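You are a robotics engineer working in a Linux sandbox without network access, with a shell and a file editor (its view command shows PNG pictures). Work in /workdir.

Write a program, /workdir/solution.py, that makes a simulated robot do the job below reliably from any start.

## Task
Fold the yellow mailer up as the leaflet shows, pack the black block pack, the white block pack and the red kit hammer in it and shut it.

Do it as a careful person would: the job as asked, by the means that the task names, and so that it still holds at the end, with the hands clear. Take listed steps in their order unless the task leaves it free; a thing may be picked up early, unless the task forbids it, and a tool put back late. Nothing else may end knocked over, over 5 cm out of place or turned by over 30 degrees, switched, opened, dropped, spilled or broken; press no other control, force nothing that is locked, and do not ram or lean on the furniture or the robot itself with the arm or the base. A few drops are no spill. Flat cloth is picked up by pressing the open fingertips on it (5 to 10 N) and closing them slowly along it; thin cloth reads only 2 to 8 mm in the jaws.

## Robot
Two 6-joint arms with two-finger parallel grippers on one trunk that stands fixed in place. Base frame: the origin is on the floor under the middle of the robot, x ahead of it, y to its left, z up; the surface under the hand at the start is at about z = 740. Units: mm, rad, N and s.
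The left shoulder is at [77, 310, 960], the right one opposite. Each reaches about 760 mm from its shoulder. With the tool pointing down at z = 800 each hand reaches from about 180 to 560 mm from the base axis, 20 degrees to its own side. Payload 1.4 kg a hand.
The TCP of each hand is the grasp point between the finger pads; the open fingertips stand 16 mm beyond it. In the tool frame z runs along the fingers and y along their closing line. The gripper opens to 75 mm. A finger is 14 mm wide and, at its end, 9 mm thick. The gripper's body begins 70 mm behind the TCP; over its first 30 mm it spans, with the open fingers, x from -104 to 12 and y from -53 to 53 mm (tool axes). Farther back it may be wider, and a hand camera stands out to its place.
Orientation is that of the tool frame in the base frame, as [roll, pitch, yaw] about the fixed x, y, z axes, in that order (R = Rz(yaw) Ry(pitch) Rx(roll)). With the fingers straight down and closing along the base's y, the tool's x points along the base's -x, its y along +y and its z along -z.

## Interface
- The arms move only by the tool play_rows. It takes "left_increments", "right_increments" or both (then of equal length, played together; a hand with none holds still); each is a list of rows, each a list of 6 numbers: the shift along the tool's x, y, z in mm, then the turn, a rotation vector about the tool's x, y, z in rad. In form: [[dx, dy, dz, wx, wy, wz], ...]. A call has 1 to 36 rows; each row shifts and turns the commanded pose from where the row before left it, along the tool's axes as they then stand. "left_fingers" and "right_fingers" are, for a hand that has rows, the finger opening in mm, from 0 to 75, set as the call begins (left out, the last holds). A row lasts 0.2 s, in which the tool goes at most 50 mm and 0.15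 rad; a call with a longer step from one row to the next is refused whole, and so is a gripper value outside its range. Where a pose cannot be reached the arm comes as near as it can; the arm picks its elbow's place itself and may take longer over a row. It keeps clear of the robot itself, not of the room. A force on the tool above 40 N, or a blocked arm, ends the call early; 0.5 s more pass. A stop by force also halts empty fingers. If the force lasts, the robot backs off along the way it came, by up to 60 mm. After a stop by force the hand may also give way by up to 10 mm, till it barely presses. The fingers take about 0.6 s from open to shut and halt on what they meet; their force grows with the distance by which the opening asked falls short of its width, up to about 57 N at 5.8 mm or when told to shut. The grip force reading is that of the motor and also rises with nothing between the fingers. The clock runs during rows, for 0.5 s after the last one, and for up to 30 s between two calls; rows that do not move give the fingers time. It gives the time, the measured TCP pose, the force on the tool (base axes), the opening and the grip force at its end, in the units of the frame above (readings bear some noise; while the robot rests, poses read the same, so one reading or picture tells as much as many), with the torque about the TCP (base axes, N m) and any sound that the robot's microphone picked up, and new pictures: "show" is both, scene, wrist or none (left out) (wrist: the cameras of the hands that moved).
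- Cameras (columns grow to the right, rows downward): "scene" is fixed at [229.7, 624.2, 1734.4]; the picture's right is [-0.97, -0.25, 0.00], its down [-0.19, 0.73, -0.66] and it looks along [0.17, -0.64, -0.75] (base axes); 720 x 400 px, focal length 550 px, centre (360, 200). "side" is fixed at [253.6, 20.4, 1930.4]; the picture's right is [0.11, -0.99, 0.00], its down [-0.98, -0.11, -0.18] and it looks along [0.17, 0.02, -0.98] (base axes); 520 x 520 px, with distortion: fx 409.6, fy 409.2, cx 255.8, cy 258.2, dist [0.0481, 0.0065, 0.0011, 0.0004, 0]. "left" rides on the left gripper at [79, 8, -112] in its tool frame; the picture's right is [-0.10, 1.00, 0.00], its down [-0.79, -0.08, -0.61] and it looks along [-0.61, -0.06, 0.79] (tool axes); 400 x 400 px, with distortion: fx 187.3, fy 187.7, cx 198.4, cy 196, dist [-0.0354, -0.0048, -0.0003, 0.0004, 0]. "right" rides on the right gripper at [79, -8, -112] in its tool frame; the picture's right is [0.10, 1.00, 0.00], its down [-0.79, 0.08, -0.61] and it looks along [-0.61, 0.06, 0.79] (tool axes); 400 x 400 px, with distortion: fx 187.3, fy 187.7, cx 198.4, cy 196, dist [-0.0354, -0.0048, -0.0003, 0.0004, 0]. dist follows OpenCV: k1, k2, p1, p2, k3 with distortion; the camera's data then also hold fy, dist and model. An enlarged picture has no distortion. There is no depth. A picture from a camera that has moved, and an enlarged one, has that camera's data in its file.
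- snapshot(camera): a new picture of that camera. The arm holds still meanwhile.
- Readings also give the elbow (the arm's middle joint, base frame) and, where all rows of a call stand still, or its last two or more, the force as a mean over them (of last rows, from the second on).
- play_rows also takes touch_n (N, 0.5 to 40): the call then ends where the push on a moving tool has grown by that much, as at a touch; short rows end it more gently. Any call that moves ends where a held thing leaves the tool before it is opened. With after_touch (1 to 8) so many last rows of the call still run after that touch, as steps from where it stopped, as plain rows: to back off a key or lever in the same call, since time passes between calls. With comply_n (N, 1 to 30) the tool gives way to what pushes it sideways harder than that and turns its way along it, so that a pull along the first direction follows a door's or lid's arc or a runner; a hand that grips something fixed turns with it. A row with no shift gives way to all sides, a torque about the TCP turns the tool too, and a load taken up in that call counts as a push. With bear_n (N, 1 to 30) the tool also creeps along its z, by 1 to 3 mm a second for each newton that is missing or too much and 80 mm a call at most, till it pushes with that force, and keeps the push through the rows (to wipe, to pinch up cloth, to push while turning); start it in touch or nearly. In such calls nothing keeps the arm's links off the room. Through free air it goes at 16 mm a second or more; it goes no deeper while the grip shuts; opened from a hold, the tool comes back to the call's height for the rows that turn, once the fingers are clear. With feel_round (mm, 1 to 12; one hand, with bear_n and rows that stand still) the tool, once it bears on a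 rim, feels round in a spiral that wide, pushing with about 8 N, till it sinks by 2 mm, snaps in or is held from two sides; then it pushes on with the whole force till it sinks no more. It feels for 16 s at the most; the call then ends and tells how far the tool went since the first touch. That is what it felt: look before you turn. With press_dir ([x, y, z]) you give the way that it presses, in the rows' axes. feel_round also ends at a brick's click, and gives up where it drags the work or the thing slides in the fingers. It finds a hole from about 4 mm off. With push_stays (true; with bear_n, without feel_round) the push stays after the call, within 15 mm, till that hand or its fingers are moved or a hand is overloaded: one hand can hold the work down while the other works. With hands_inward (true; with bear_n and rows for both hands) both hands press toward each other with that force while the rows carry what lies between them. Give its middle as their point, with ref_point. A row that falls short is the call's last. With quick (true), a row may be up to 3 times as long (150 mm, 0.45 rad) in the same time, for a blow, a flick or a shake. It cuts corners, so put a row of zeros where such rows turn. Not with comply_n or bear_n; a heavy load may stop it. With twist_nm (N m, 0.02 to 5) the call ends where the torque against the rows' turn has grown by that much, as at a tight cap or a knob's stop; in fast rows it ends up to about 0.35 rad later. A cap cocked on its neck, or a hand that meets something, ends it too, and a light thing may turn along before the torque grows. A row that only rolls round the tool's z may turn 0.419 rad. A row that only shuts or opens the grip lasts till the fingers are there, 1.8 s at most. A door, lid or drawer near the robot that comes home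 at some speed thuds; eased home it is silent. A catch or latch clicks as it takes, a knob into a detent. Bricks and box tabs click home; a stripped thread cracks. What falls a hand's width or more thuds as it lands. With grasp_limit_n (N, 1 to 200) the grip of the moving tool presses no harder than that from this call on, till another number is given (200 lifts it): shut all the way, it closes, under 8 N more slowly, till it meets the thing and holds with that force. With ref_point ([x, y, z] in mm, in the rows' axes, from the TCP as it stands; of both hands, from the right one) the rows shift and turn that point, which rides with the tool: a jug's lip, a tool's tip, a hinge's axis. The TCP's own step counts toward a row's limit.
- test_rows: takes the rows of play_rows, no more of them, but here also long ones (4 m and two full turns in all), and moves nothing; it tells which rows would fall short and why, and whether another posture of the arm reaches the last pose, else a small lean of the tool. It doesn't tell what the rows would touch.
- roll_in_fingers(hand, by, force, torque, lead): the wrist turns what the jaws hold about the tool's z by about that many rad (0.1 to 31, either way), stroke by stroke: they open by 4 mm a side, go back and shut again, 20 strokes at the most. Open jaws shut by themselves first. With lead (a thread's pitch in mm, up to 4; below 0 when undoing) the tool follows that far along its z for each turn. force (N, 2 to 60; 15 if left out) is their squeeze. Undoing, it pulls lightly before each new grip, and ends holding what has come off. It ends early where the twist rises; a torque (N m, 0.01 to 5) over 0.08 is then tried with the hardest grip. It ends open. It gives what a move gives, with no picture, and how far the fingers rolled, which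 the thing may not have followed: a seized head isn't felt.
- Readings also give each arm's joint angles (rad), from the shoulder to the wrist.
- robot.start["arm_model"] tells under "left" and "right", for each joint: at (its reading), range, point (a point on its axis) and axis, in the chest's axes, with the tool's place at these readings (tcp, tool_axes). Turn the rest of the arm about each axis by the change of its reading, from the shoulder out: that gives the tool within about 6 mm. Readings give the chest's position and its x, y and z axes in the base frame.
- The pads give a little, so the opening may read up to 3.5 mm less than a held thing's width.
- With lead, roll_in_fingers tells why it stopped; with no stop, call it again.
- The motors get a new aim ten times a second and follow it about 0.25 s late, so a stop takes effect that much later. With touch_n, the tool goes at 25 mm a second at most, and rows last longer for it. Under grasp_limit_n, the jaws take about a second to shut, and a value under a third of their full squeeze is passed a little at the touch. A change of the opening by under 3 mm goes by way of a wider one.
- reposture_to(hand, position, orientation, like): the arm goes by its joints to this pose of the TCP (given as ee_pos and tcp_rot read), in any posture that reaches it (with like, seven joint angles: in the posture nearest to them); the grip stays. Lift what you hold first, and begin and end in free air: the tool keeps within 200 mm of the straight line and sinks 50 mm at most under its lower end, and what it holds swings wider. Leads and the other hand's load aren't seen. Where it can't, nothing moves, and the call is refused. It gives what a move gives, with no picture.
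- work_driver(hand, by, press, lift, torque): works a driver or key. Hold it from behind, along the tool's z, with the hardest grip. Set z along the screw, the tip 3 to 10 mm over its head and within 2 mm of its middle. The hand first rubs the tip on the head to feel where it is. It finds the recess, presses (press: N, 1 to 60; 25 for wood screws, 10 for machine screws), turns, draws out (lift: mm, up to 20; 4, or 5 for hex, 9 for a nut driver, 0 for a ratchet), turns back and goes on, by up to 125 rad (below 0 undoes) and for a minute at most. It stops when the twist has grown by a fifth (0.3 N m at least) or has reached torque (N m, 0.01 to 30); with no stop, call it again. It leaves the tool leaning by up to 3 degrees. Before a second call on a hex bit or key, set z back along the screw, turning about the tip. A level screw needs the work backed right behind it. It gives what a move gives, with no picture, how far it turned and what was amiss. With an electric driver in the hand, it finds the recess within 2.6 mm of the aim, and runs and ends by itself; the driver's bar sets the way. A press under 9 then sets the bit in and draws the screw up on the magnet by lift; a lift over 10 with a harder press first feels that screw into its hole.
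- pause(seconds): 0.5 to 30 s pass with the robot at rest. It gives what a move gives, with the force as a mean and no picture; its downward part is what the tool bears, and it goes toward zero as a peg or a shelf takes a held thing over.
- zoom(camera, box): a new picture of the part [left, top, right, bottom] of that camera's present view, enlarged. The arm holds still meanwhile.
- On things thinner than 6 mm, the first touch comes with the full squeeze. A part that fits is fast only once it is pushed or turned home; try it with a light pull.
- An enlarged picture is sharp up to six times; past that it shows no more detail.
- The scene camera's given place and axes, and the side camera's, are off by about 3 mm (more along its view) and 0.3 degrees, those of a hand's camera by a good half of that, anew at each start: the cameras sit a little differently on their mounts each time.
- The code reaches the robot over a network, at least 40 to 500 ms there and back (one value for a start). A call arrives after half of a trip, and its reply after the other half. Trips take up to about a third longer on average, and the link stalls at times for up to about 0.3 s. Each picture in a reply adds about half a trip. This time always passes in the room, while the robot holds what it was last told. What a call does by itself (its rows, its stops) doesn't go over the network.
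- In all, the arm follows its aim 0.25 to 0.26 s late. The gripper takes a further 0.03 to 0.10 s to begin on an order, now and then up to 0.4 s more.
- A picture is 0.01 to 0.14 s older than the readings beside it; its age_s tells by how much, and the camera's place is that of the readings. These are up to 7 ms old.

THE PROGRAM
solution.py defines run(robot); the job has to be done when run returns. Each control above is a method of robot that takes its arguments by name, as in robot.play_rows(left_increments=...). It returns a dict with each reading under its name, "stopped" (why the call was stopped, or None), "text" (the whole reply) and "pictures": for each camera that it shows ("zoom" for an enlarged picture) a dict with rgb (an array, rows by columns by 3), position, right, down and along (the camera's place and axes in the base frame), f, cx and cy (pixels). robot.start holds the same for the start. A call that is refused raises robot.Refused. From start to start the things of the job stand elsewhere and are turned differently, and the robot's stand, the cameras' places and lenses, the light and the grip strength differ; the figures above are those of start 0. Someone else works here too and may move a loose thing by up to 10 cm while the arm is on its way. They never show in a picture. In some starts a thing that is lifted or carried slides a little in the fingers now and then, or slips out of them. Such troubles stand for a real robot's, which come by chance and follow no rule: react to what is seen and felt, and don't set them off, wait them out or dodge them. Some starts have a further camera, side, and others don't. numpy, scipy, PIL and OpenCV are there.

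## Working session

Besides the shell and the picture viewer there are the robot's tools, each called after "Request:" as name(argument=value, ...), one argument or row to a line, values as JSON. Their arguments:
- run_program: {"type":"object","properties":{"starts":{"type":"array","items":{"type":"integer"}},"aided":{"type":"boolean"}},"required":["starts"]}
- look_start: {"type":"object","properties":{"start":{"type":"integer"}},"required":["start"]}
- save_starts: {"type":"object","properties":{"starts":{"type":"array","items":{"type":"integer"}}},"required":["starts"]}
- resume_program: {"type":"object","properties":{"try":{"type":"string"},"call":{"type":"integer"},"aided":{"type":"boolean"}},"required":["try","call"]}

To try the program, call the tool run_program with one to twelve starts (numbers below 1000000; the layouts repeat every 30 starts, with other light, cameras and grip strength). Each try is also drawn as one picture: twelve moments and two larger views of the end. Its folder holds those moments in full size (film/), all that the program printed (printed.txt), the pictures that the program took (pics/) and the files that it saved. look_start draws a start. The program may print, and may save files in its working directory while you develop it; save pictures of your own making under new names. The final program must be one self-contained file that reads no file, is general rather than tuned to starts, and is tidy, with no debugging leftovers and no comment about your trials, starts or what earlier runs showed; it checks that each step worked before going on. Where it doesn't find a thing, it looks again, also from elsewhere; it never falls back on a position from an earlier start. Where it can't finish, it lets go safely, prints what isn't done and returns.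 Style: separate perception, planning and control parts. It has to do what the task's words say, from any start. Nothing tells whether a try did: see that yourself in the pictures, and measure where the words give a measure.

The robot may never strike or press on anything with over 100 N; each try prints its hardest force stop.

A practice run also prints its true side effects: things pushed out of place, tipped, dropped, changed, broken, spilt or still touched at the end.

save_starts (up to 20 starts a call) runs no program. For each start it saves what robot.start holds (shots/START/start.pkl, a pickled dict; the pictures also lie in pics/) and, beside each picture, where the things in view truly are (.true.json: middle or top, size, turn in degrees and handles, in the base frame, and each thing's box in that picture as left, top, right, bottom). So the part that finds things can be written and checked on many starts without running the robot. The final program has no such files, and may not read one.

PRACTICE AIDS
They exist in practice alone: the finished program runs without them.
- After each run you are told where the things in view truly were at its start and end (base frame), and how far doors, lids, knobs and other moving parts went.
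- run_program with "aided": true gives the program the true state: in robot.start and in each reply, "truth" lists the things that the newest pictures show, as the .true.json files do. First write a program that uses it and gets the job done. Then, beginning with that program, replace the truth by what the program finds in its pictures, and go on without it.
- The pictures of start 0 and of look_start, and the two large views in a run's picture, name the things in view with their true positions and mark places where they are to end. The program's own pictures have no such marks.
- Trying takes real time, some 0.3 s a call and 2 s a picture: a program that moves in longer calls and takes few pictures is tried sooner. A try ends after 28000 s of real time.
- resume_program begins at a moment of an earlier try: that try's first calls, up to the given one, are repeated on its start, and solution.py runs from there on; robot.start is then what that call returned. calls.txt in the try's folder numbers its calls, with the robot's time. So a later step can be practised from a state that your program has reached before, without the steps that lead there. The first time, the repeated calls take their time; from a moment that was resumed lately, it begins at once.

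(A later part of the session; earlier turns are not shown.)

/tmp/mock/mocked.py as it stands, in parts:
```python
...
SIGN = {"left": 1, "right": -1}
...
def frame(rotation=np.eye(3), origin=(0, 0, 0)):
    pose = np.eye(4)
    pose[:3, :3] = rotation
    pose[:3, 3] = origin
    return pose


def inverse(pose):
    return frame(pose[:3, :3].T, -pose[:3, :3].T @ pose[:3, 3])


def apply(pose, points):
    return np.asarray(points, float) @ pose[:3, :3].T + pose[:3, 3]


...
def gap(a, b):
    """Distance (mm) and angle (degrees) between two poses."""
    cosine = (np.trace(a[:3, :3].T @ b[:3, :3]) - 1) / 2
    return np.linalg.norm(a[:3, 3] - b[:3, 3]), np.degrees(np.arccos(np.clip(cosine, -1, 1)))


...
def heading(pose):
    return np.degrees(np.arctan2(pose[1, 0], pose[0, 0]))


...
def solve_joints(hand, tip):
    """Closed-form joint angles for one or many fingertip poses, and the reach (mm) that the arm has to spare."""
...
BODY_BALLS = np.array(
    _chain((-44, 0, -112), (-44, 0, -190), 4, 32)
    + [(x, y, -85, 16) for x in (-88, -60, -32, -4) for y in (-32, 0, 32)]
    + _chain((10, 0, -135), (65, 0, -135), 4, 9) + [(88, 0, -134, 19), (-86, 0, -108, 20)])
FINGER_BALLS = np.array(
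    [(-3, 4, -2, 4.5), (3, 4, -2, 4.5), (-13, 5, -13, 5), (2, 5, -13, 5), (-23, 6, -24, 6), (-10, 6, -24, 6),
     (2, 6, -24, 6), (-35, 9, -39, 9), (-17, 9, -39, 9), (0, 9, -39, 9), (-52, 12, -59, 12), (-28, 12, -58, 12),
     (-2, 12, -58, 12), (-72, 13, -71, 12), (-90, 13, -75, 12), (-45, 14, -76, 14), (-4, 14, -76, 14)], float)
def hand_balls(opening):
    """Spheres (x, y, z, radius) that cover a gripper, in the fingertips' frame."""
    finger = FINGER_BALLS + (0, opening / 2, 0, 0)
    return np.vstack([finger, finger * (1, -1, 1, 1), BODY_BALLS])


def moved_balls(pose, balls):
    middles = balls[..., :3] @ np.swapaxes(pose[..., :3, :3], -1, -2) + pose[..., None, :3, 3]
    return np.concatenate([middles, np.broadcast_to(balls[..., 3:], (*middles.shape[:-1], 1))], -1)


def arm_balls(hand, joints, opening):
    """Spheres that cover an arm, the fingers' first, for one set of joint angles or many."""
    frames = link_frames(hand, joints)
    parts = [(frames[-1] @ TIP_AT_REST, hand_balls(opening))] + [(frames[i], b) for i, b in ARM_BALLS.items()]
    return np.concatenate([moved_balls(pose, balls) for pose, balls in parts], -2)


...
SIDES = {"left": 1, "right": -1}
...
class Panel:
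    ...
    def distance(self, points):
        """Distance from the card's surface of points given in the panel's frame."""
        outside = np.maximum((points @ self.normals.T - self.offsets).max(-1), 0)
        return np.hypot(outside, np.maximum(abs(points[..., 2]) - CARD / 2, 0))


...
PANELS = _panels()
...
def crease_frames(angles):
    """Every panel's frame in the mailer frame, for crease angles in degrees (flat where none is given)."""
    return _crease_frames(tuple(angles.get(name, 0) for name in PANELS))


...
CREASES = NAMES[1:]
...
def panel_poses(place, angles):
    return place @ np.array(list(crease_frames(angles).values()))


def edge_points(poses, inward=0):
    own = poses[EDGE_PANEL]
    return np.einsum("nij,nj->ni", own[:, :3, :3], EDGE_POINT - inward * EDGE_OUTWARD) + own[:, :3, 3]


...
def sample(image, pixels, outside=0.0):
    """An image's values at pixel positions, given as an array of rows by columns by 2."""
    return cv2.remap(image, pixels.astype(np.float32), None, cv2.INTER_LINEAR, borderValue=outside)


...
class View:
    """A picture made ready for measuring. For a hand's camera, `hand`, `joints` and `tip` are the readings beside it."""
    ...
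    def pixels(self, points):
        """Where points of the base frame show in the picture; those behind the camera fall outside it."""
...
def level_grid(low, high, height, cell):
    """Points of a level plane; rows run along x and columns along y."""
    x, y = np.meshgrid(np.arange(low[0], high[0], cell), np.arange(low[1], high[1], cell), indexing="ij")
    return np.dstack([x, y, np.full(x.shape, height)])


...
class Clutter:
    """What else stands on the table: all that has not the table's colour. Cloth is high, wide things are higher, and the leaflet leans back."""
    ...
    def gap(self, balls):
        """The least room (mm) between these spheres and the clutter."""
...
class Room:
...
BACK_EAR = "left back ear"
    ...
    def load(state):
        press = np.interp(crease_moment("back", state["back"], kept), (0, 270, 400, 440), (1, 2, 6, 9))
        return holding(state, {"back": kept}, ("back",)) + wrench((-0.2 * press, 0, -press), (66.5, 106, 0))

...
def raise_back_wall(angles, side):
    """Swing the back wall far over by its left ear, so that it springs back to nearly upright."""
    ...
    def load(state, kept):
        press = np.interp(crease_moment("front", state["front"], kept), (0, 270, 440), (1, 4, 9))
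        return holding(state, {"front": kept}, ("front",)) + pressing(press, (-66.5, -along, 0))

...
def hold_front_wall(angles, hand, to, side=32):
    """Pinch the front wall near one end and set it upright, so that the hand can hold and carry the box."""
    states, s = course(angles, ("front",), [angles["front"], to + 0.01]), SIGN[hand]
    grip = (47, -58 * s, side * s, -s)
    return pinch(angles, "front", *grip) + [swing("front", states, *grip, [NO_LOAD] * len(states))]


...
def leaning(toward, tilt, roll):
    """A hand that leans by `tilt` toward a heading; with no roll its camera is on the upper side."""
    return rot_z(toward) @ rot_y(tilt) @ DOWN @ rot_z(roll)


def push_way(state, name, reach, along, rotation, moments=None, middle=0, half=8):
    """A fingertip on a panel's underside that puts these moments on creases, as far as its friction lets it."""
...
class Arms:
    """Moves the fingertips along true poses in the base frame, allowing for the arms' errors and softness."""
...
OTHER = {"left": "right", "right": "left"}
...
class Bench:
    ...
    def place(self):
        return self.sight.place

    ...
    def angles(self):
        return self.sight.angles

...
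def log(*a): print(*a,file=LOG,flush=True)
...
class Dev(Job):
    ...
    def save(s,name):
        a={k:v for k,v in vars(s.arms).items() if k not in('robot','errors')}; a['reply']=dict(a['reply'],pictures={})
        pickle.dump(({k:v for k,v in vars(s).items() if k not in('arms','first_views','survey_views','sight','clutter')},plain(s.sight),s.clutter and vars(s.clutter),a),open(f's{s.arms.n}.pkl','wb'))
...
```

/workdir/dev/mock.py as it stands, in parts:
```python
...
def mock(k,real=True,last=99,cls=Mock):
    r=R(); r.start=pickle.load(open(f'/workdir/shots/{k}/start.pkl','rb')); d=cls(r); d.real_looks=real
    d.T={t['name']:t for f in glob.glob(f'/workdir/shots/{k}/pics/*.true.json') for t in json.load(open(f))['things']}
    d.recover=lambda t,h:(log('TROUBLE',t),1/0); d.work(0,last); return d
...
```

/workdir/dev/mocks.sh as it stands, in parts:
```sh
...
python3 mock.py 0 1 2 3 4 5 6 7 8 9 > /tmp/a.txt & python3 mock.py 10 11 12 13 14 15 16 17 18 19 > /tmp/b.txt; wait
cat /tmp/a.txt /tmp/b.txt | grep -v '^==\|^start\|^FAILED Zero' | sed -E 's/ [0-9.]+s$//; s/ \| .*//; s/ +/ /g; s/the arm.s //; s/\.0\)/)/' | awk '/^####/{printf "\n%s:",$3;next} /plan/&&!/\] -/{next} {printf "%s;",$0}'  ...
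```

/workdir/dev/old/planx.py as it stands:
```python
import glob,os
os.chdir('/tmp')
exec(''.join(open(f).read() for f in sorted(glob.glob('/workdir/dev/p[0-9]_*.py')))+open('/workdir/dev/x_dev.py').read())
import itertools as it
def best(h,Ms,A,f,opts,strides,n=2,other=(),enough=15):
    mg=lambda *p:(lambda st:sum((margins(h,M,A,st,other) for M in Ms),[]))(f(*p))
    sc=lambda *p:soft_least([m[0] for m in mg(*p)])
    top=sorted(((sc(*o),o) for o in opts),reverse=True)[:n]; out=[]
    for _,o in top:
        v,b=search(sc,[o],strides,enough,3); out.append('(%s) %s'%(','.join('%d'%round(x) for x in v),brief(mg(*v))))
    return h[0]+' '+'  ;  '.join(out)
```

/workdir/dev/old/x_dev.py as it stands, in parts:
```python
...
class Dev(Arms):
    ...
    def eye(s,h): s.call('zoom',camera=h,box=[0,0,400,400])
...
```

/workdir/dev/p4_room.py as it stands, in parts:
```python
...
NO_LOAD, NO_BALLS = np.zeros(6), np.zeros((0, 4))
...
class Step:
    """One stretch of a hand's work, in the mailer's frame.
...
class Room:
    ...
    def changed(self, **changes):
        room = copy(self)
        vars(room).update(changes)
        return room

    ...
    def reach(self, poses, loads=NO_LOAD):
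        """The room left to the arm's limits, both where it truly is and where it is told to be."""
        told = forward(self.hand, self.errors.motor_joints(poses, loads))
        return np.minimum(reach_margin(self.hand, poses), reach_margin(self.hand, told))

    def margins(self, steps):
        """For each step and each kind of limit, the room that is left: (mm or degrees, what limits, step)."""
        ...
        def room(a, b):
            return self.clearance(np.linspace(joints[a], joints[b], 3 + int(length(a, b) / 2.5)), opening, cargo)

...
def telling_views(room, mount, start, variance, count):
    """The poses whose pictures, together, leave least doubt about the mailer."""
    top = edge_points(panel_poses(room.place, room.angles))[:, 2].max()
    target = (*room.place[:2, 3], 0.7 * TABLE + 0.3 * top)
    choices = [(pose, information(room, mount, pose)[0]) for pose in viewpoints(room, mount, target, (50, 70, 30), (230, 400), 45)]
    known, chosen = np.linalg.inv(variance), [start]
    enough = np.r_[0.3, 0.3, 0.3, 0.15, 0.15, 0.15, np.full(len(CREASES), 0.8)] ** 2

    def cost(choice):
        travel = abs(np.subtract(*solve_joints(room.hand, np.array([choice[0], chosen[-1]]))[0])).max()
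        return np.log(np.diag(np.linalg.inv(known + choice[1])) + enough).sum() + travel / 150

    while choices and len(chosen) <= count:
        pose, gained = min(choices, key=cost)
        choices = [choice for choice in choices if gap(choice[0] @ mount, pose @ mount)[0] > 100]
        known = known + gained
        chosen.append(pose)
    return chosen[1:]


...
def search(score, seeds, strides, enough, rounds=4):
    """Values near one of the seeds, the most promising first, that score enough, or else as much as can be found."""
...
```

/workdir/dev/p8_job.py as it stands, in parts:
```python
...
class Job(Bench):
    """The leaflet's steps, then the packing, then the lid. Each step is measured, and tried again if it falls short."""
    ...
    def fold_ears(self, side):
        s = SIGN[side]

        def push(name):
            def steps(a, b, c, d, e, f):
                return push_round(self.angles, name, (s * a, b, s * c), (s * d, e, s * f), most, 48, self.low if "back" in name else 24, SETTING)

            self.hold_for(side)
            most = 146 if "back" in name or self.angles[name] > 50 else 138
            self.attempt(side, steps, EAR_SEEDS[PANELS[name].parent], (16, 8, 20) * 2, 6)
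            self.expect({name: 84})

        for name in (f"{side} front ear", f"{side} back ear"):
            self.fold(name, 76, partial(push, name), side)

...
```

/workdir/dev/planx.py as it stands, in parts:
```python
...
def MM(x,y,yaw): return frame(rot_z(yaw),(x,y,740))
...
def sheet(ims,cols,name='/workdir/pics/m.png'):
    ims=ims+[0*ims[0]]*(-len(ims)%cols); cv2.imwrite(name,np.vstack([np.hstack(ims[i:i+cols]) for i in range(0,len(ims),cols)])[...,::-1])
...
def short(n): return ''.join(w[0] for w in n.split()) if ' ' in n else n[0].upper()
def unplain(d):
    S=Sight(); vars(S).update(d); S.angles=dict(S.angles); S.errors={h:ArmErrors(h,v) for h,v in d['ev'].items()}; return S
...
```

```bash
cd /workdir/runs; f(){ grep -v 'plan\|REALIGN\|place' | sed -E 's/ +/ /g; s/ w [0-9.]+//; s/ [0-9]+deg//; s/\[ /[/g; s/ err / /' | cut -c1-110; }; for k in 6 2 13; do echo "## $k"; sed -n '/^== 6/,/TROUBLE\|^== 7/p' 090_start$k/log.txt | f | head -24; done; for k in 0 1 2 4 5 6 7 8 11 13; do echo -n "$k $(grep LOW 090_start$k/log.txt): "; sed -n '/^== 3/,/^== 6/p' 090_start$k/log.txt | grep -o '^== [0-9]\|\bB=[0-9]*\(\[[0-9]*\]\)\?\|lw=[-0-9]*' | tr '\n' ' '; echo; done
```

```text
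## 6
== 6 rolling the left wall into its slots call 254 t677 cpu88
 256 over l [115 134 126] [2 3 2] 
 257 nudge l [81 132 134] [-1 0 2] B=92
 258 away l [109 200 124] [0 -1 -5] 
 259 tip r [-76 -64 58] [4 -1 0] ro=10 M(-5,2,0.6)
 261 over l [-7 281 39] [1 -1 3] 
 262 under l [-8 237 39] [0 3 3] 
 263 level r [-77 -52 49] [2 1 1] lo=15 lt=8 li=7 ro=1 M(-6,7,-0.4)
 264 roll l [-6 181 108] [2 0 -2] lo=54
 265 roll l [-7 181 108] [1 0 -2] lbe=88 lo=72
 266 roll l [-9 132 111] [-1 2 -2] lo=90 lt=12 li=10
 267 roll l [-9 104 90] [-1 4 -3] lt=44 li=13
 268 roll l [-10 90 60] [-2 2 -3] B=88 lt=78
 269 roll l [-17 93 31] [-9 -8 -9] lt=100 li=26
 270 roll l [-17 95 23] [-9 -5 -11] li=42
 271 roll l [-18 99 21] [-10 -2 -10] lfe=91 li=62
 272 squeeze l [-16 107 23] [-8 2 -6] lt=71 li=109
 273 again l [-11 105 36] [-3 0 -9] 
 274 grip l [-11 107 40] [-3 2 -5] lt=69 li=111
 TEXT 275 heard: click, click
 275 seat l [-21 107 8] [-13 2 -21] lt=86 li=94
 276 ease l [-15 108 13] [-7 3 -16] 
 277 let go l [-13 108 16] [-5 3 -13] 
 278 away l [-45 105 96] [1 0 -3] 
## 2
== 6 rolling the left wall into its slots call 245 t699 cpu83
 247 over l [115 133 126] [1 2 3] 
 248 nudge l [82 132 134] [0 0 2] B=92
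 249 away l [111 201 123] [1 1 -6] 
 250 tip r [-73 -68 57] [-1 -4 0] ro=9 M(-3,1,0.3)
 252 over l [-7 281 39] [1 -1 3] 
 253 under l [-8 238 38] [0 3 2] 
 254 level r [-72 -56 49] [-1 -2 0] lo=15 lt=8 li=7 ro=1 M(-3,5,0.3)
 255 roll l [-6 182 108] [2 0 -2] lo=54
 256 roll l [-6 181 108] [2 -1 -3] lo=72
 257 roll l [-8 130 111] [0 1 -2] lbe=90 lo=90 lt=13 li=11
 258 roll l [-8 104 90] [0 4 -3] lt=44 li=14
 259 roll l [-9 90 60] [-1 2 -3] B=90 lt=80 li=11
 260 roll l [-13 92 32] [-5 -8 -7] lt=100 li=24
 261 roll l [-12 95 26] [-4 -5 -8] li=42
 262 roll l [-12 101 21] [-4 -1 -9] li=61
 263 squeeze l [-12 107 25] [-4 2 -4] lt=70 li=110
 264 again l [-9 106 36] [-1 2 -9] 
 265 grip l [-9 107 39] [-1 2 -6] 
 TEXT 266 heard: click, click
 266 seat l [-13 111 23] [-5 6 -5] lt=81 li=100
 267 ease l [-8 109 29] [0 4 0] 
 268 let go l [-8 105 31] [0 1 2] 
 269 away l [-39 107 97] [2 2 -5] 
## 13
== 6 rolling the left wall into its slots call 276 t751 cpu84
 278 over l [133 143 124] [12 15 3] B=78 lw=-36 M(3,1,-1.1)
 279 nudge l [101 143 133] [12 15 1] B=90
 280 away l [117 195 119] [1 -2 -3] B=76 lw=-18
 281 tip r [-74 -66 58] [-1 0 1] ro=10 L=-1 M(-3,-1,0.9)
 283 over l [-7 279 39] [1 -3 3] 
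 284 under l [-8 237 38] [0 3 2] 
 285 level r [-74 -54 50] [-1 2 1] lo=14 lt=8 li=7 ro=1 M(-4,3,0.9)
 286 roll l [-5 181 106] [3 0 -4] lo=53
 287 roll l [-6 179 108] [2 -2 -2] lo=72
 288 roll l [-7 129 113] [1 0 0] lbe=91 lo=90 lt=12 li=11
 289 roll l [-8 102 90] [0 2 -2] lbe=94 lt=42 li=13 M(-4,-0,-0.1)
 290 roll l [-7 88 66] [1 -1 4] lbe=98 lt=62 li=24
 291 roll l [-15 90 32] [-7 -11 -7] lbe=89 lo=88 lt=45 li=82
 292 roll l [-17 92 21] [-9 -8 -13] lt=37 li=103 M(-6,5,0.9)
 293 roll l [-15 98 18] [-7 -3 -12] B=79 lfe=92 lt=39 li=117
 294 squeeze l [-14 108 20] [-6 3 -8] lfe=90 lo=90 lt=56 li=123
 295 again l [-14 108 30] [-6 3 -15] B=82 lt=51 M(-3,6,-0.1)
 296 grip l [-13 110 33] [-5 5 -11] lt=58 L=1
 297 seat l [-20 107 17] [-12 2 -11] li=120 M(-6,1,-0.1)
 298 ease l [-15 107 24] [-7 2 -5] lt=60
 299 let go l [-11 104 25] [-3 -1 -4] lt=50 li=111
 300 away l [-38 103 98] [3 -2 -4] lo=52 lt=32 li=72
304 t816 look l (398,-248,-10.3) 0.74 d(-0,-1,-1.1) B=84[83] lfe=93[90] lbe=83 lw=-19[-18] lo=52 lt=90[32] li=
0 LOW 16: == 3 lw=-44 B=145 B=152 lw=-37 B=148 lw=-24 B=92 B=91 lw=-25 == 4 B=89 B=76 B=76[76] == 5 == 6 
1 LOW 16: == 3 lw=-63 B=145 B=152 lw=-65 B=148 B=92 lw=-36 B=91[91] lw=-38 == 4 B=90 B=76 B=77[75] == 5 == 6 
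2 LOW 24: == 3 B=145 B=152 B=147 B=92 lw=7 lw=0 B=92[92] == 4 B=88 B=86 B=82 B=82[81] == 5 B=77 B=78[77] == 6 
4 LOW 24: == 3 lw=-62 B=144 B=152 lw=-66 B=147 B=92 lw=-37 B=91 lw=-39 == 4 B=90 B=87 B=85[85] B=83 == 5 B=77 B=78[77] == 6 
5 LOW 24: == 3 lw=-62 B=142 B=152 B=146 B=92 lw=-36 B=84 B=82[84] lw=-36 == 4 B=89 B=80 == 5 B=70 B=71[71] == 6 
6 LOW 16: == 3 B=144 B=151 B=146 B=92 lw=7 lw=0 B=91 == 4 B=89 B=86 B=79 B=80[79] == 5 B=76 == 6 
7 LOW 16: == 3 lw=-63 B=144 lw=-65 B=152 B=147 B=93 lw=-38 B=91[91] lw=-38 == 4 B=90 B=88 B=69 B=73[70] == 5 lw=-41 B=78 B=78[78] == 6 
8 LOW 24: == 3 B=22 lw=-44 B=144 lw=-38 B=152 lw=-23 B=147 B=92 lw=-8 lw=-18 B=91[90] lw=-20 == 4 B=90 B=86 B=87[86] B=77 B=78[77] == 5 B=79[78] B=70 B=72 B=73[72] B=83 B=83[83] 
11 LOW 16: == 3 lw=-61 B=142 B=144 B=152 lw=-63 B=147 B=92 lw=-36 B=91[91] lw=-39 == 4 B=86 B=87[86] B=82 B=84[82] == 5 B=75 B=75[75] == 6 
13 LOW 16: == 3 lw=-35 B=145 B=152 lw=-17 B=147 B=92 lw=-3 lw=-12 B=91[91] lw=-12 == 4 B=90 B=68 B=72[70] == 5 B=70 == 6 
```

```bash
cd /workdir/runs; f(){ grep -v 'REALIGN' | sed -E 's/ +/ /g; s/ w [0-9.]+//; s/ [0-9]+deg//; s/\[ /[/g; s/ err / /; s/ [0-9.]+s$//' | cut -c1-125; }; for k in 6 1; do echo "## $k"; sed -n '/^== 3/,/^== 4/p' 090_start$k/log.txt | f | head -24; done;  for k in 0 2 4 5 7 8 11 13; do echo -n "$k: "; sed -n '/^== 3/,/^== 4/p' 090_start$k/log.txt | f | sed -n '2p' | tr '\n' ' ';  sed -n '/^== 3/,/^== 4/p' 090_start$k/log.txt | f | grep -m1 'swing'; done
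```

```text
## 6
== 3 folding up the back wall call 140 t313 cpu34
 plan l [24.] 7 left wing@swing | 7 left wing@swing
 plan r [0. -205. -122. 20. 20.] 9 right inner@press | 9 right inner@stay
 142 over r [0 -208 24] [0 -3 3] M(1,2,0.3)
 143 press r [-2 -210 7] [-2 -5 -2] 
 145 over l [128 150 50] [1 2 2] 
 146 down l [116 136 32] [0 2 2] 
 147 close l [117 133 33] [1 -1 3] lbe=51
 148 squeeze l [118 132 34] [1 2 1] 
 150 swing l [40 136 52] [1 2 0] lbe=-43 rbe=-7
 151 off r [-1 -204 64] [-1 1 -5] rbe=-16 M(-1,2,-1.7)
 plan r [-110 20 180] 11 back@lean | 11 back@off
 153 over r [32 -51 60] [2 -3 3] B=144 rbe=-18
 154 touch r [19 -45 38] [-9 0 -5] 
 156 lean r [11 -45 29] [-7 0 0] B=151 rbe=-42
 156 swing l [34 136 50] [0 2 1] 
 157 off r [22 -68 108] [-1 0 -4] B=146 rbe=-30 M(-4,1,-2.7)
 157 ease l [41 135 53] [2 0 1] 
 159 swing l [71 149 51] [1 3 -1] B=92 lbe=-9 lw=7 lo=3 M(2,-2,1.3)
 160 let go l [71 146 54] [0 0 3] lbe=-6 lw=0 lo=0
 161 away l [76 195 73] [0 0 -2] 
165 t398 look l (408,-239,29.6) 0.88 d(1,-4,0.4) B=91 lbe=-6[-6] rbe=-23
== 4 folding the right ears in call 165 t398 cpu40
## 1
== 3 folding up the back wall call 131 t310 cpu34
 plan l [28.] 0 clutter@swing | 0 left wing@swing
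 plan r [0 -215 -138 20 0] 9 right inner@press | 9 right inner@stay
 133 over r [-1 -216 22] [-1 -1 5] M(-1,-1,-0.4)
 134 press r [-2 -216 4] [-2 -1 -1] 
 136 over l [130 148 49] [1 1 1] 
 137 down l [117 135 33] [0 1 3] 
 138 close l [118 132 33] [1 -2 3] lbe=50
 139 squeeze l [117 131 34] [0 0 1] 
 141 swing l [35 136 54] [-4 1 2] lbe=-44 lw=-63 rbe=-8
 142 off r [-3 -213 61] [-3 2 -4] rbe=-19
 plan r [-110 20 -90] 11 back@lean | 11 back@off
 144 over r [31 -50 62] [1 -2 5] B=145 L=5
 145 touch r [23 -49 37] [-5 -4 -6] rbe=-21
 147 lean r [17 -52 29] [0 -7 0] F=79 B=152 lw=-65 rbe=-43
 147 swing l [29 135 50] [-5 1 2] 
 148 off r [22 -64 107] [-1 4 -4] B=148 rbe=-33 M(-3,-3,-1.4)
 148 ease l [35 133 53] [-4 -2 1] 
 150 swing l [68 146 53] [-3 1 1] B=92 L=2 lbe=-4 lw=-36 M(-9,2,-4.4)
 151 let go l [69 147 53] [-2 1 1] 
 152 away l [75 194 76] [-1 0 -2] 
156 t391 look l (401,-248,25.3) 0.87 d(-0,-0,0.2) F=79[79] B=91[91] lbe=-4[-4] lw=-38[-36] rbe=-23
== 4 folding the right ears in call 156 t391 cpu40
0:  plan l [24.] 7 left wing@swing | 7 left wing@swing  plan l [24.] 7 left wing@swing | 7 left wing@swing
2:  plan l [24.] 7 left wing@swing | 7 left wing@swing  plan l [24.] 7 left wing@swing | 7 left wing@swing
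4:  plan l [28.] 0 clutter@swing | 0 left wing@swing  plan l [28.] 0 clutter@swing | 0 left wing@swing
5:  plan l [28.] 1 clutter@swing | 1 left wing@swing  plan l [28.] 1 clutter@swing | 1 left wing@swing
7:  plan l [28.] -1 clutter@swing | 0 left wing@swing  plan l [28.] -1 clutter@swing | 0 left wing@swing
8:  plan l [25.] 5 clutter@swing | 6 left wing@swing  plan l [25.] 5 clutter@swing | 6 left wing@swing
11:  plan l [28.] 0 clutter@swing | 0 left wing@swing  plan l [28.] 0 clutter@swing | 0 left wing@swing
13:  plan l [24.] 7 left wing@swing | 7 left wing@swing  plan l [24.] 7 left wing@swing | 7 left wing@swing
```

```bash
cd /workdir/dev; cat planx.py; ls /workdir/runs/090_start1/*.pkl | sed 's/.*\///' | tr '\n' ' '
```

```text
import glob,os,pickle,time,sys,json
os.chdir('/tmp')
exec(''.join(open(f).read() for f in sorted(glob.glob('/workdir/dev/p[0-9]_*.py'))))
np.set_printoptions(precision=1,suppress=True,linewidth=200)
def MM(x,y,yaw): return frame(rot_z(yaw),(x,y,740))
def brief(o,n=2): return ' | '.join('%d %s@%s'%x for x in sorted(o)[:n])
def draw(S,v,k=1):
    im=cv2.resize((v.picture['rgb']*(.6+.4*v.clear[...,None])).astype(np.uint8),None,fx=k,fy=k,interpolation=cv2.INTER_CUBIC)
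    c=Contours(panel_poses(S.place,S.angles),v.camera[:3,3]); c.project(v); o,p=c.find(v,3)
    for uv,f,s,oo,pp,g in zip(c.pixels,c.free,c.shown,o,p,c.gain):
        if s: cv2.circle(im,[int(x) for x in (uv+.5)*k],1,((0,160,0) if f else (0,0,255)) if pp>(.1 if f else .06) and abs(oo)<2*np.hypot(.5/g,.7) else (255,0,0),-1)
    return im
def sheet(ims,cols,name='/workdir/pics/m.png'):
    ims=ims+[0*ims[0]]*(-len(ims)%cols); cv2.imwrite(name,np.vstack([np.hstack(ims[i:i+cols]) for i in range(0,len(ims),cols)])[...,::-1])
def load_survey(run):
    raw,T,G=pickle.load(open(f'/workdir/runs/{run}/survey.pkl','rb')); return [View(*r) for r in raw],T,G
def short(n): return ''.join(w[0] for w in n.split()) if ' ' in n else n[0].upper()
def unplain(d):
    S=Sight(); vars(S).update(d); S.angles=dict(S.angles); S.errors={h:ArmErrors(h,v) for h,v in d['ev'].items()}; return S
def load_look(f,i=0):
    got,M,A=pickle.load(open(f,'rb')); pre,raw,worked,_=got[i]
    return unplain(pre),[View(*r) for r in raw],worked,M,A
def looks(*runs): return [f for r in runs for f in sorted(glob.glob(f'/workdir/runs/{r}/look*.pkl'),key=lambda f:(f.split('/')[-2],int(f.split('look')[-1][:-4])))]
find64b.pkl find64r.pkl find64w.pkl look103.pkl look117.pkl look131.pkl look156.pkl look167.pkl look177.pkl look188.pkl look202.pkl look212.pkl look222.pkl look251.pkl look262.pkl look290.pkl look302.pkl look330.pkl look341.pkl look369.pkl look380.pkl look408.pkl look420.pkl look448.pkl look75.pkl look90.pkl s0.pkl s103.pkl s117.pkl s131.pkl s156.pkl s167.pkl s177.pkl s188.pkl s202.pkl s212.pkl s222.pkl s251.pkl s262.pkl s290.pkl s302.pkl s330.pkl s341.pkl s369.pkl s380.pkl s408.pkl s420.pkl s448.pkl s64.pkl s75.pkl s90.pkl 
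```

```bash
cd /workdir/dev; cat >> planx.py <<'E'
class Rb: pass
def job(run,call):
    """A Job restored from a saved state, for planning offline."""
    j,si,c,a=pickle.load(open(f'/workdir/runs/{run}/s{call}.pkl','rb')); J=Job.__new__(Job); vars(J).update(j); J.sight=unplain(si)
    J.clutter=Clutter.__new__(Clutter); vars(J.clutter).update(c); J.arms=Arms.__new__(Arms); vars(J.arms).update(a); J.arms.errors=J.sight.errors; return J
def profile(room,step,every=1):
    for w in step.ways[::every]:
        j=solve_joints(room.hand,(room.place@w.pose)[None])[0]; b=arm_balls(room.hand,j,step.width); bl=moved_balls(inverse(room.place),b)[0]; fr=crease_frames(w.angles or room.angles)
        g=sorted(((p.distance(apply(inverse(fr[n]),bl[:,:3]))-bl[:,3]).min(),short(n),(p.distance(apply(inverse(fr[n]),bl[:,:3]))-bl[:,3]).argmin()) for n,p in PANELS.items() if n not in step.touch)[:2]
        yield w,' '.join('%s %.0f #%d'%(n,d,i) for d,n,i in g)+' table %.0f clut %.0f reach %.0f'%((bl[:,2]-bl[:,3]).min(),room.clutter.gap(b),room.reach(room.place@w.pose))
E
cat > /tmp/e5.py <<'E'
exec(open('/workdir/dev/planx.py').read())
J=job('090_start1',131); print(J.place[:2,3],heading(J.place),J.angles['back'],J.angles[BACK_EAR],J.clutter.back); room=J.room('left')
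for side in (16,24):
    st=raise_back_wall(J.angles,side)[-4]
    for w,t in profile(room,st,2): print(side,'B%.0f e%.0f'%(w.angles['back'],w.angles[BACK_EAR]),t)
print(len(FINGER_BALLS)*2, BODY_BALLS[[0,4,5,6,13,14,15,16,19,20,21]])
E
python3 /tmp/e5.py
```

```text
[ 410.1 -245.2] 29.5110286470534 -0.2037181442788283 47.114382214448995 730.0
16 B-0 e52 lw 35 #2 B 36 #17 table 26 clut 60 reach 55
16 B10 e46 lw 34 #2 B 36 #17 table 32 clut 55 reach 58
16 B20 e41 lw 31 #7 B 36 #17 table 35 clut 52 reach 62
16 B30 e35 lw 28 #7 B 36 #17 table 38 clut 49 reach 61
16 B42 e27 lw 24 #10 B 37 #17 table 40 clut 43 reach 46
16 B54 e19 lw 21 #10 li 31 #54 table 21 clut 39 reach 33
16 B66 e12 lw 20 #10 li 24 #54 table 1 clut 40 reach 24
16 B78 e6 lw 20 #10 li 24 #54 table -11 clut 43 reach 19
16 B90 e0 lw 21 #27 li 25 #54 table -15 clut 23 reach 17
16 B100 e-6 lw 20 #27 li 24 #54 table -12 clut 4 reach 19
16 B110 e-12 lw 20 #27 li 27 #54 table -2 clut -12 reach 23
16 B120 e-19 lw 22 #27 B 37 #0 table 16 clut -11 reach 32
16 B130 e-28 lw 26 #24 B 37 #0 table 42 clut 15 reach 45
16 B139 e-36 lw 31 #24 B 36 #0 table 44 clut 43 reach 52
16 B148 e-45 lw 34 #19 B 36 #0 table 44 clut 74 reach 43
24 B-0 e52 lw 31 #40 B 36 #17 table 25 clut 60 reach 48
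24 B10 e46 lw 27 #40 B 36 #17 table 31 clut 57 reach 53
24 B20 e41 lw 22 #14 B 36 #17 table 36 clut 54 reach 59
24 B30 e35 lw 17 #14 B 36 #17 table 38 clut 52 reach 64
24 B42 e27 lw 12 #14 B 36 #17 table 40 clut 48 reach 60
24 B54 e19 lw 9 #14 B 36 #17 table 40 clut 47 reach 49
24 B66 e12 lw 8 #14 B 37 #17 table 21 clut 49 reach 41
24 B78 e6 lw 9 #14 li 36 #54 table 10 clut 39 reach 36
24 B90 e0 lw 10 #31 li 35 #54 table 7 clut 23 reach 34
24 B100 e-6 lw 8 #31 li 35 #54 table 10 clut 8 reach 35
24 B110 e-12 lw 8 #31 B 37 #0 table 19 clut -2 reach 38
24 B120 e-19 lw 10 #31 B 36 #0 table 36 clut 9 reach 45
24 B130 e-28 lw 16 #31 B 36 #0 table 43 clut 33 reach 52
24 B139 e-36 lw 22 #31 B 36 #0 table 44 clut 60 reach 54
24 B148 e-45 lw 29 #24 B 36 #0 table 45 clut 88 reach 45
34 [[ -44.    0. -112.   32.]
 [ -88.  -32.  -85.   16.]
 [ -88.    0.  -85.   16.]
 [ -88.   32.  -85.   16.]
 [  -4.  -32.  -85.   16.]
 [  -4.    0.  -85.   16.]
 [  -4.   32.  -85.   16.]
 [  10.    0. -135.    9.]
 [  65.    0. -135.    9.]
 [  88.    0. -134.   19.]
 [ -86.    0. -108.   20.]]
```

```bash
cd /workdir/dev; cat > /tmp/e6.py <<'E'
exec(open('/workdir/dev/planx.py').read())
ims=[]
for k in (5,7,11):
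    run=f'090_start{k}'; L=open(f'/workdir/runs/{run}/log.txt').read(); import re
    c=int(re.search(r'== 3 .* call (\d+)',L)[1]); J=job(run,c); room=J.room('left')
    v=View(pickle.load(open(f'/workdir/shots/{k}/start.pkl','rb'))['pictures']['scene'],NO_BALLS)
    g=level_grid((150,-450),(800,350),744,2); rgb=sample(v.picture['rgb'],v.pixels(g))
    d=cv2.resize(J.clutter.layers[0][1],None,fx=2.5,fy=2.5)[:g.shape[0],200:200+g.shape[1]]; rgb[abs(d)<1.5]=(255,0,255)
    for w in raise_back_wall(J.angles,28)[-4].ways:
        p=apply(J.place@w.pose,BODY_BALLS[20,:3]); 
        if p[2]<800: cv2.circle(rgb,(int((p[1]+450)/2),int((p[0]-150)/2)),9,(255,0,0) if p[2]<785 else (0,0,255),1)
    for p in edge_points(panel_poses(J.place,J.angles)): cv2.circle(rgb,(int((p[1]+450)/2),int((p[0]-150)/2)),0,(0,0,0),1)
    ims.append(rgb[::-1,::-1].copy())
sheet(ims,3)
E
python3 /tmp/e6.py; ls /workdir/runs/090_start7/film
```

```text
00_0s.png
01_44s.png
02_85s.png
03_137s.png
04_199s.png
05_295s.png
06_375s.png
07_524s.png
08_747s.png
09_923s.png
10_1081s.png
11_1208s.png
```

View /workdir/pics/m.png

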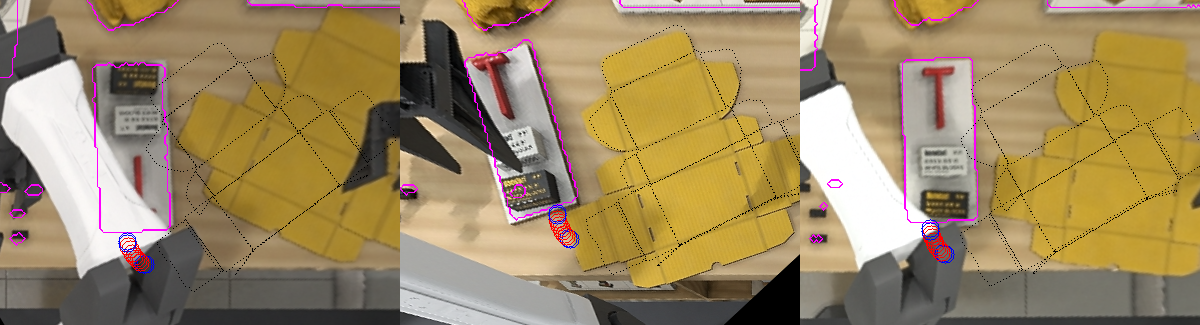

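```bash
cd /workdir; python3 - <<'E'
from PIL import Image
import glob
rows=[]
for k,idx in ((7,(5,6,7,8)),(11,(5,6,7,8))):
    fs=sorted(glob.glob(f'runs/090_start{k}/film/*.png')); print([f.split('/')[-1] for f in fs][5:9]); rows.append([Image.open(fs[i]) for i in idx])
w,h=rows[0][0].size; print(w,h); s=330/w
im=Image.new('RGB',(330*4,int(h*s)*2))
for r,row in enumerate(rows):
    for c,x in enumerate(row): im.paste(x.resize((330,int(h*s))),(330*c,int(h*s)*r))
im.save('pics/m.png')
E
grep '^==' runs/090_start7/log.txt runs/090_start11/log.txt | cut -c1-110 | sed 's/runs.090_//'
```

```text
['05_295s.png', '06_375s.png', '07_524s.png', '08_747s.png']
['05_345s.png', '06_558s.png', '07_870s.png', '08_1024s.png']
640 400
start7/log.txt:== 0 finding the mailer call 0 t0 cpu0
start7/log.txt:== 1 bringing the blank into reach call 64 t116 cpu13
start7/log.txt:== 2 folding up the front wall call 90 t191 cpu25
start7/log.txt:== 3 folding up the back wall call 131 t307 cpu34
start7/log.txt:== 4 folding the right ears in call 156 t389 cpu39
start7/log.txt:== 5 folding the left ears in call 187 t489 cpu55
start7/log.txt:== 6 rolling the left wall into its slots call 221 t605 cpu76
start11/log.txt:== 0 finding the mailer call 0 t0 cpu0
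start11/log.txt:== 1 bringing the blank into reach call 64 t130 cpu12
start11/log.txt:== 2 folding up the front wall call 116 t286 cpu46
start11/log.txt:== 3 folding up the back wall call 178 t526 cpu174
start11/log.txt:== 4 folding the right ears in call 203 t639 cpu180
start11/log.txt:== 5 folding the left ears in call 234 t752 cpu198
start11/log.txt:== 6 rolling the left wall into its slots call 340 t1078 cpu239
```

View /workdir/pics/m.png

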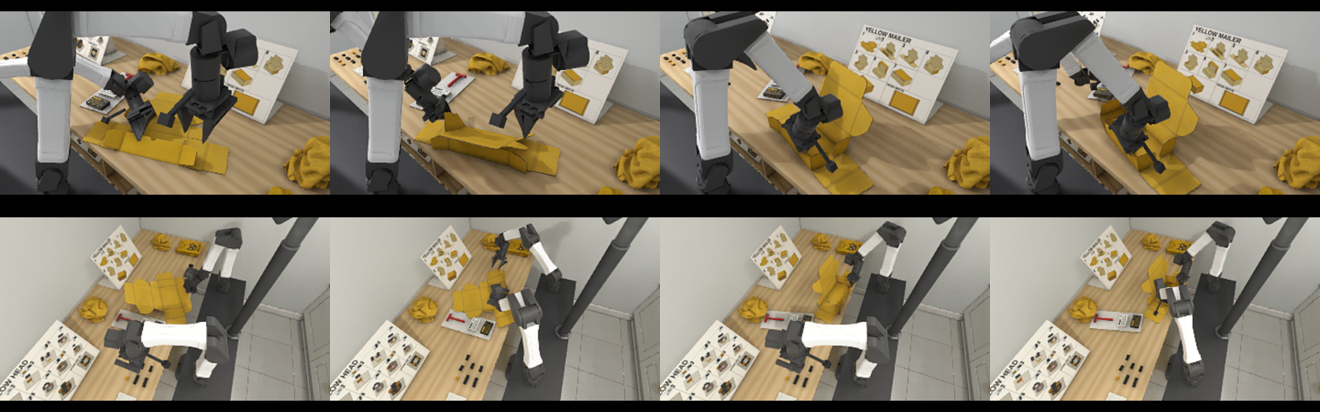

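```bash
cd /workdir/runs; for k in 0 1 2 4 5 6 7 8 11 13; do echo "$k $(grep LOW 090_start$k/log.txt): $(sed -n '/^== 4/,/^== 6/p' 090_start$k/log.txt | grep -A3 'plan . \[ *[-0-9.]* *[-0-9.]* *[-0-9.]* *[-0-9.]* *[-0-9.]* *[-0-9.]*\]' | grep -B3 'push.*be=1[0-9][0-9]' | grep 'plan\|push' | sed -E 's/ +/ /g; s/ \|.*//; s/ w [0-9.]+//; s/\.//g; s/ [0-9]deg//; s/M\(.*//; s/[0-9]+ push . \[[^]]*\]//' | tr '\n' ';')"; done | cut -c1-330
```

```text
0 LOW 16:  plan r [ 96 28 90 118 64 90] 1 right back ear@over;  err [ 6 -7 -2] B=76 rbe=145; plan l [112 39 78 118 56 90] -2 left back ear@over;  err [ 4 11 -11] lbe=146 ;
1 LOW 16:  plan r [104 34 115 118 64 90] 1 right back ear@over;  err [ 4 -6 -2] rbe=144; plan l [104 47 65 118 56 90] 2 left back ear@over;  err [-2 3 -6] lbe=143;
2 LOW 24:  plan r [100 36 108 118 68 90] 0 right back ear@over;  err [ 2 -3 -2] B=82 rbe=142; plan l [104 48 70 118 68 90] 3 left back ear@over;  err [ 3 4 -4] B=77 lbe=144 rfe=82;
4 LOW 24:  plan r [102 42 95 118 68 90] -1 right back ear@over;  err [ 3 -3 -3] B=83 rbe=142; plan l [102 57 75 118 60 90] 6 left back ear@over;  err [ 0 5 -4] B=77 lbe=143;
5 LOW 24:  plan r [116 38 48 198 10 80] -3 right back ear@over;  err [ 2 4 -1] B=80 rfe=111 rbe=146; plan l [ 96 42 75 118 60 110] 5 left back ear@over;  err [ 3 5 -7] B=70 lbe=144;
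6 LOW 16:  plan r [ 90 22 68 118 66 90] 1 right back ear@over;  err [ 5 -5 -3] B=79 rbe=145; plan l [110 42 75 118 64 90] 0 left back ear@over;  err [ 1 2 -2] B=76 lbe=143;
7 LOW 16:  plan r [102 33 115 114 65 90] 0 right back ear@over;  err [ 8 -10 -2] B=69 rbe=143; plan l [114 42 52 142 30 90] -1 left back ear@over;  err [ 2 2 -3] B=78 lbe=153;
8 LOW 24:  plan r [ 82 28 68 114 70 90] 3 right back ear@over;  err [ 1 -4 -2] B=77 rbe=140;
11 LOW 16:  plan r [ 98 29 98 118 64 90] 0 right back ear@over;  err [ 2 -5 -3] B=82 rfe=109 rbe=141; plan l [100 40 80 118 64 90] 4 left back ear@over;  err [ 2 4 -6] B=75 lbe=145;
13 LOW 16:  plan r [144 37 75 114 64 90] -3 right back ear@over;  err [ 4 -5 -1] B=68 rbe=146; plan l [104 43 55 118 64 90] 0 left back ear@over;  err [ 1 3 -6] lbe=147;
```

```bash
cd /workdir/dev; cat > /tmp/e7.py <<'E'
exec(open('/workdir/dev/planx.py').read())
side=sys.argv[1]; s=SIGN[side]; name=f'{side} back ear'
J=job('090_start2',245); J.sight.place=MM(400,-247,-10)
base=dict.fromkeys(CREASES,0.); base.update(front=88,back=88); base.update({f'{a} {b} ear':(85 if (a=='right' and side=='left') else -13) for a in SIDES for b in('front','back')})
J.sight.angles=base; other=OTHER[side]
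hold=J.place@hold_front_wall(base,other,88)[-1].ways[-1].pose
room=J.room(side).changed(arm=arm_balls(other,solve_joints(other,hold)[0],3),clutter=None)
rng=np.random.default_rng(0); rest=np.r_[2:17,19:34]
def marg(a,o,st,low=20):
    w=push_way(dict(st,**{name:a}),name,50,np.copysign(low,PANELS[name].corners[:,1].mean()),leaning(s*o[0],o[1],s*o[2]))
    m=room.margins([Step('p',[w],0,touch=(name,))]); b=moved_balls(w.pose,hand_balls(0)); fr=crease_frames(w.angles)[name]
    d=PANELS[name].distance(apply(inverse(fr),b[:,:3]))-b[:,3]; far=[i for i in range(len(b)) if hand_balls(0)[i,2]<-20]
    return min(m+[(d[far].min()+3,'own','')])
for front in (-13,85):
  st=dict(base,**{f'{side} front ear':front})
  for a in (-20,30,70,105,125,146):
    O=np.c_[rng.uniform(-180,180,1500),75*rng.random(1500)**.6,rng.uniform(-180,180,1500)]
    R=np.array([leaning(s*o[0],o[1],s*o[2]) for o in O]); P=np.tile(np.eye(4),(1500,1,1)); P[:,:3,:3]=R; P[:,:3,3]=apply(crease_frames(dict(st,**{name:a}))[name],(50,0,0))+(0,0,20)
    O=O[room.reach(J.place@P)>4]; r=sorted(((marg(a,o,st)[0],tuple(o)) for o in O),reverse=True); out=[]
    for m,o in r[:40]:
        if all(gap(frame(leaning(*o)),frame(leaning(*p)))[1]>45 for _,p,_ in out) and len(out)<3:
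            v,b=search(lambda *o:marg(a,o,st)[0],[o],(8,4,10),30,3); out.append((b,v,marg(a,v,st)[1]))
    print(side,'fe',front,'a',a,'; '.join('%.0f (%.0f,%.0f,%.0f) %s'%(b,*v,short(w) if w in PANELS else w) for b,v,w in out),flush=True)
E
export OMP_NUM_THREADS=1; python3 /tmp/e7.py right > /tmp/a.txt & python3 /tmp/e7.py left > /tmp/b.txt; wait; cat /tmp/a.txt /tmp/b.txt
```

```text
right fe -13 a -20 7 (149,60,-102) own; 7 (160,58,83) rbe; 6 (18,17,76) own
right fe -13 a 30 11 (97,59,139) ro; 12 (90,44,51) rbe; 11 (66,37,-37) reach
right fe -13 a 70 12 (116,42,97) rbe; 12 (97,31,-7) rbe
right fe -13 a 105 12 (148,39,96) rbe; 12 (95,31,-1) rbe; 12 (143,48,93) rbe
right fe -13 a 125 12 (152,33,89) rbe; 12 (105,28,1) rbe; 11 (150,46,138) rbe
right fe -13 a 146 12 (143,29,42) rbe; 11 (127,46,-134) rbe; 12 (164,51,143) rbe
right fe 85 a -20 7 (-16,15,28) own; 7 (155,56,80) own; 4 (-52,32,-137) rw
right fe 85 a 30 11 (97,60,108) own; 9 (21,23,-70) own; 11 (86,45,85) own
right fe 85 a 70 12 (129,56,115) rbe; 12 (105,35,-3) own; 12 (92,39,67) rbe
right fe 85 a 105 11 (104,50,77) rfe; 12 (85,37,-8) rfe; 7 (71,59,-79) reach
right fe 85 a 125 10 (107,64,87) rfe; 7 (101,26,13) rw; 5 (153,22,-100) rfe
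right fe 85 a 146 9 (-164,47,157) F; 5 (106,41,21) rw; 6 (179,54,-152) own
left fe -13 a -20 7 (149,60,-102) own; 7 (162,57,87) own; 5 (123,66,91) own
left fe -13 a 30 12 (93,59,94) lbe; 11 (91,49,66) own; 12 (91,43,51) own
left fe -13 a 70 12 (116,42,97) lbe; 11 (90,34,32) lbe; 11 (79,61,-138) table
left fe -13 a 105 12 (148,39,96) lbe; 12 (96,45,-124) lbe; 12 (143,48,93) lbe
left fe -13 a 125 12 (152,33,89) lbe; 11 (100,47,-141) lbe; 11 (150,46,138) lbe
left fe -13 a 146 11 (127,46,-134) lbe; 12 (164,51,143) lbe; 11 (145,39,80) lbe
left fe 85 a -20 7 (155,56,80) own; 6 (137,67,-98) li; 7 (153,68,115) lbe
left fe 85 a 30 12 (91,57,96) lo; 11 (88,40,30) own; 9 (91,68,-115) lbe
left fe 85 a 70 12 (129,56,115) lbe; 12 (92,39,67) lbe; 12 (108,57,-100) lbe
left fe 85 a 105 11 (104,50,77) lfe; 7 (91,55,-175) lfe; 6 (81,72,-117) lfe
left fe 85 a 125 10 (107,64,87) lfe; 5 (153,22,-100) lfe; 3 (133,23,58) lfe
left fe 85 a 146 9 (115,27,-116) own; 4 (168,42,171) own; 6 (-171,40,142) lfe
```

```bash
cd /workdir/runs; f(){ grep -v 'REALIGN\|place\|plan' | sed -E 's/ +/ /g; s/ w [0-9.]+//; s/ [0-9]+deg//; s/\[ /[/g; s/ err / /; s/ [0-9.]+s$//; s/M\(.*//' | cut -c1-125; }; for k in 0 13; do echo "## $k"; sed -n '/TROUBLE/,$p' 090_start$k/log.txt | f | grep 'look\|nudge\|TROUB\|roll.*\(lt=\|li=\)\|B=\|seat' | sed -E 's/ \[[^]]*\] \[[^]]*\]//; s/ t[0-9]+//; s/\([-0-9.,]*\) [0-9.]+ +d\([^)]*\)//; s/ TROUBLE.*/ TRB/; s/roll l//' | head -34 | tr '\n' ';'; echo; done;  echo '## 2'; tail -22 090_start2/log.txt | cut -c1-150 | grep -v 'away\|let go'| sed -E 's/ +/ /g'; echo '## 8'; tail -9 090_start8/log.txt | cut -c1-150| sed -E 's/ +/ /g'
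```

```text
## 0
245 TRB;259 look l  B=72[71] lbe=82[81] lo=48[50] lt=37[20] li=28[44]; 267 carry r B=72;271 look l  lt=34[20] li=28[43]; 274 nudge l lo=48; 284  lt=33 li=73; 285  lbe=114 lo=65 lt=35;285 TRB;299 look l  lbe=86[87] lt=22[20] li=40[44];311 look l  F=84[87] li=40[43]; 314 nudge l ; 324  lt=33 li=74; 325  B=76 lbe=126 lo=69;325 TRB;339 look l  B=78[77] lt=16[20] li=46[44];351 look l  F=84[86] lt=16[20]; 353 over l B=86 lw=-52 lt=20 li=43 ; 354 nudge l F=90 lw=-20 lo=50; 355 away l F=87 B=92; 364  lt=31 li=70; 365  lt=39 li=80;365 TRB;379 look l  F=88[87] B=91 lw=-21[-20] lt=17[20]; 387 carry r B=89 ;391 look l  F=83[86] lt=16[20]; 400  lt=33 li=74; 401  lt=38 li=81;401 TRB;415 look l  lt=20[20]; 420 close r B=87 ;427 look l ; 436  lt=32 li=73; 437  lbe=90 lt=38 li=81;437 TRB;
## 13
314 TRB;328 look l  lbe=83[88] lo=48[50] lt=37[32] li=67[71];339 look l  lt=37[32]; 348  li=78; 349  lbe=96 lo=51 lt=38 li=80;349 TRB;363 look l  lbe=83[88] lt=29[32] li=74[71];374 look l  li=76[71]; 383  lo=46 li=79; 384  lbe=96 lo=50 lt=38;384 TRB;398 look l  lbe=82[88] lt=32[32] li=71[71];409 look l ; 418  lo=48 lt=34 li=78; 419  lbe=96 lo=52 lt=38;419 TRB;433 look l  lbe=82[88] lt=24[32] li=79[71];444 look l  lt=25[32] li=80[71]; 453  lo=48 lt=34 li=79; 454  lbe=100 lo=54 lt=38;454 TRB;468 look l  lbe=82[88] lt=31[32] li=73[71];
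## 2
320 t879 look r (405,-95,-11.9) 0.86 d(1,1,0.3) lt=84[81] rfe=85[90] rt=90[69]
 plan r [28] 10 right top@off | 10 right top@press 0.0s
 322 over r [ -9 -100 92] err [1 1 2] 0deg w 0.1 
 323 press r [ -15 -102 77] err [-5 -1 -2] 1deg w 0.1 ri=108
 324 off r [ -28 -102 106] err [-1 -1 -3] 0deg w 0.1 
328 t899 look r (404,-95,-11.9) 0.86 d(1,1,0.3) lt=84[81] rfe=85[90] rt=90[70]
 plan r [28] 10 right top@off | 10 right top@press 0.0s
 330 over r [ -9 -101 92] err [1 0 2] 0deg w 0.0 
 331 press r [ -13 -104 77] err [-3 -3 -2] 1deg w 0.0 
 332 off r [ -29 -103 106] err [-2 -2 -4] 0deg w 0.0 
336 t919 look r (405,-95,-11.9) 0.86 d(1,2,0.3) lt=84[81] rfe=85[90] rt=90[70]
 plan r [28] 10 right top@off | 10 right top@press 0.0s
 338 over r [ -10 -102 92] err [ 0 -1 2] 0deg w 0.0 
 339 press r [ -15 -103 75] err [-5 -2 -3] 1deg w 0.0 
 340 off r [ -28 -103 105] err [-2 -2 -4] 0deg w 0.0 
344 t940 look r (405,-95,-11.9) 0.85 d(1,1,0.3) lt=84[81] rfe=85[90] rt=90[70]
 plan r [28] 10 right top@off | 10 right top@press 0.0s
 346 over r [ -10 -101 92] err [0 0 2] 1deg w 0.0 
 347 press r [ -14 -104 77] err [-4 -3 -2] 1deg w 0.0 
 348 off r [ -29 -102 105] err [-2 -1 -4] 0deg w 0.0 
352 t960 look r (404,-95,-11.9) 0.86 d(1,1,0.3) lt=84[81] rfe=85[90] rt=90[70]
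FAILED Unfinished() 
## 8
 284 away l [ 9 187 64] err [ 0 0 -3] 0deg w 0.0 
288 t880 look l (371,-265,-13.8) 0.78 d(0,-1,-0.5) B=73[72] rt=3[-0]
 plan l [108. 41. 65. 120. 56. 95.] -1 left back ear@over | 0 reach@over 8.8s
 290 over l [ 85 153 7] err [ -8 4 -10] 2deg w 0.1 
 292 push l [42 70 31] err [-1 0 -3] 1deg w 0.1 B=83 M(7,-6,-0.5)
 293 back l [ 24 116 30] err [-4 -1 -8] 1deg w 0.1 
 294 away l [ 12 178 80] err [ 0 0 -3] 0deg w 0.1 
298 t928 look l (375,-273,-14.2) 0.75 d(0,-2,-0.0) B=83[83] rt=4[-0]
FAILED Unfinished() 
```

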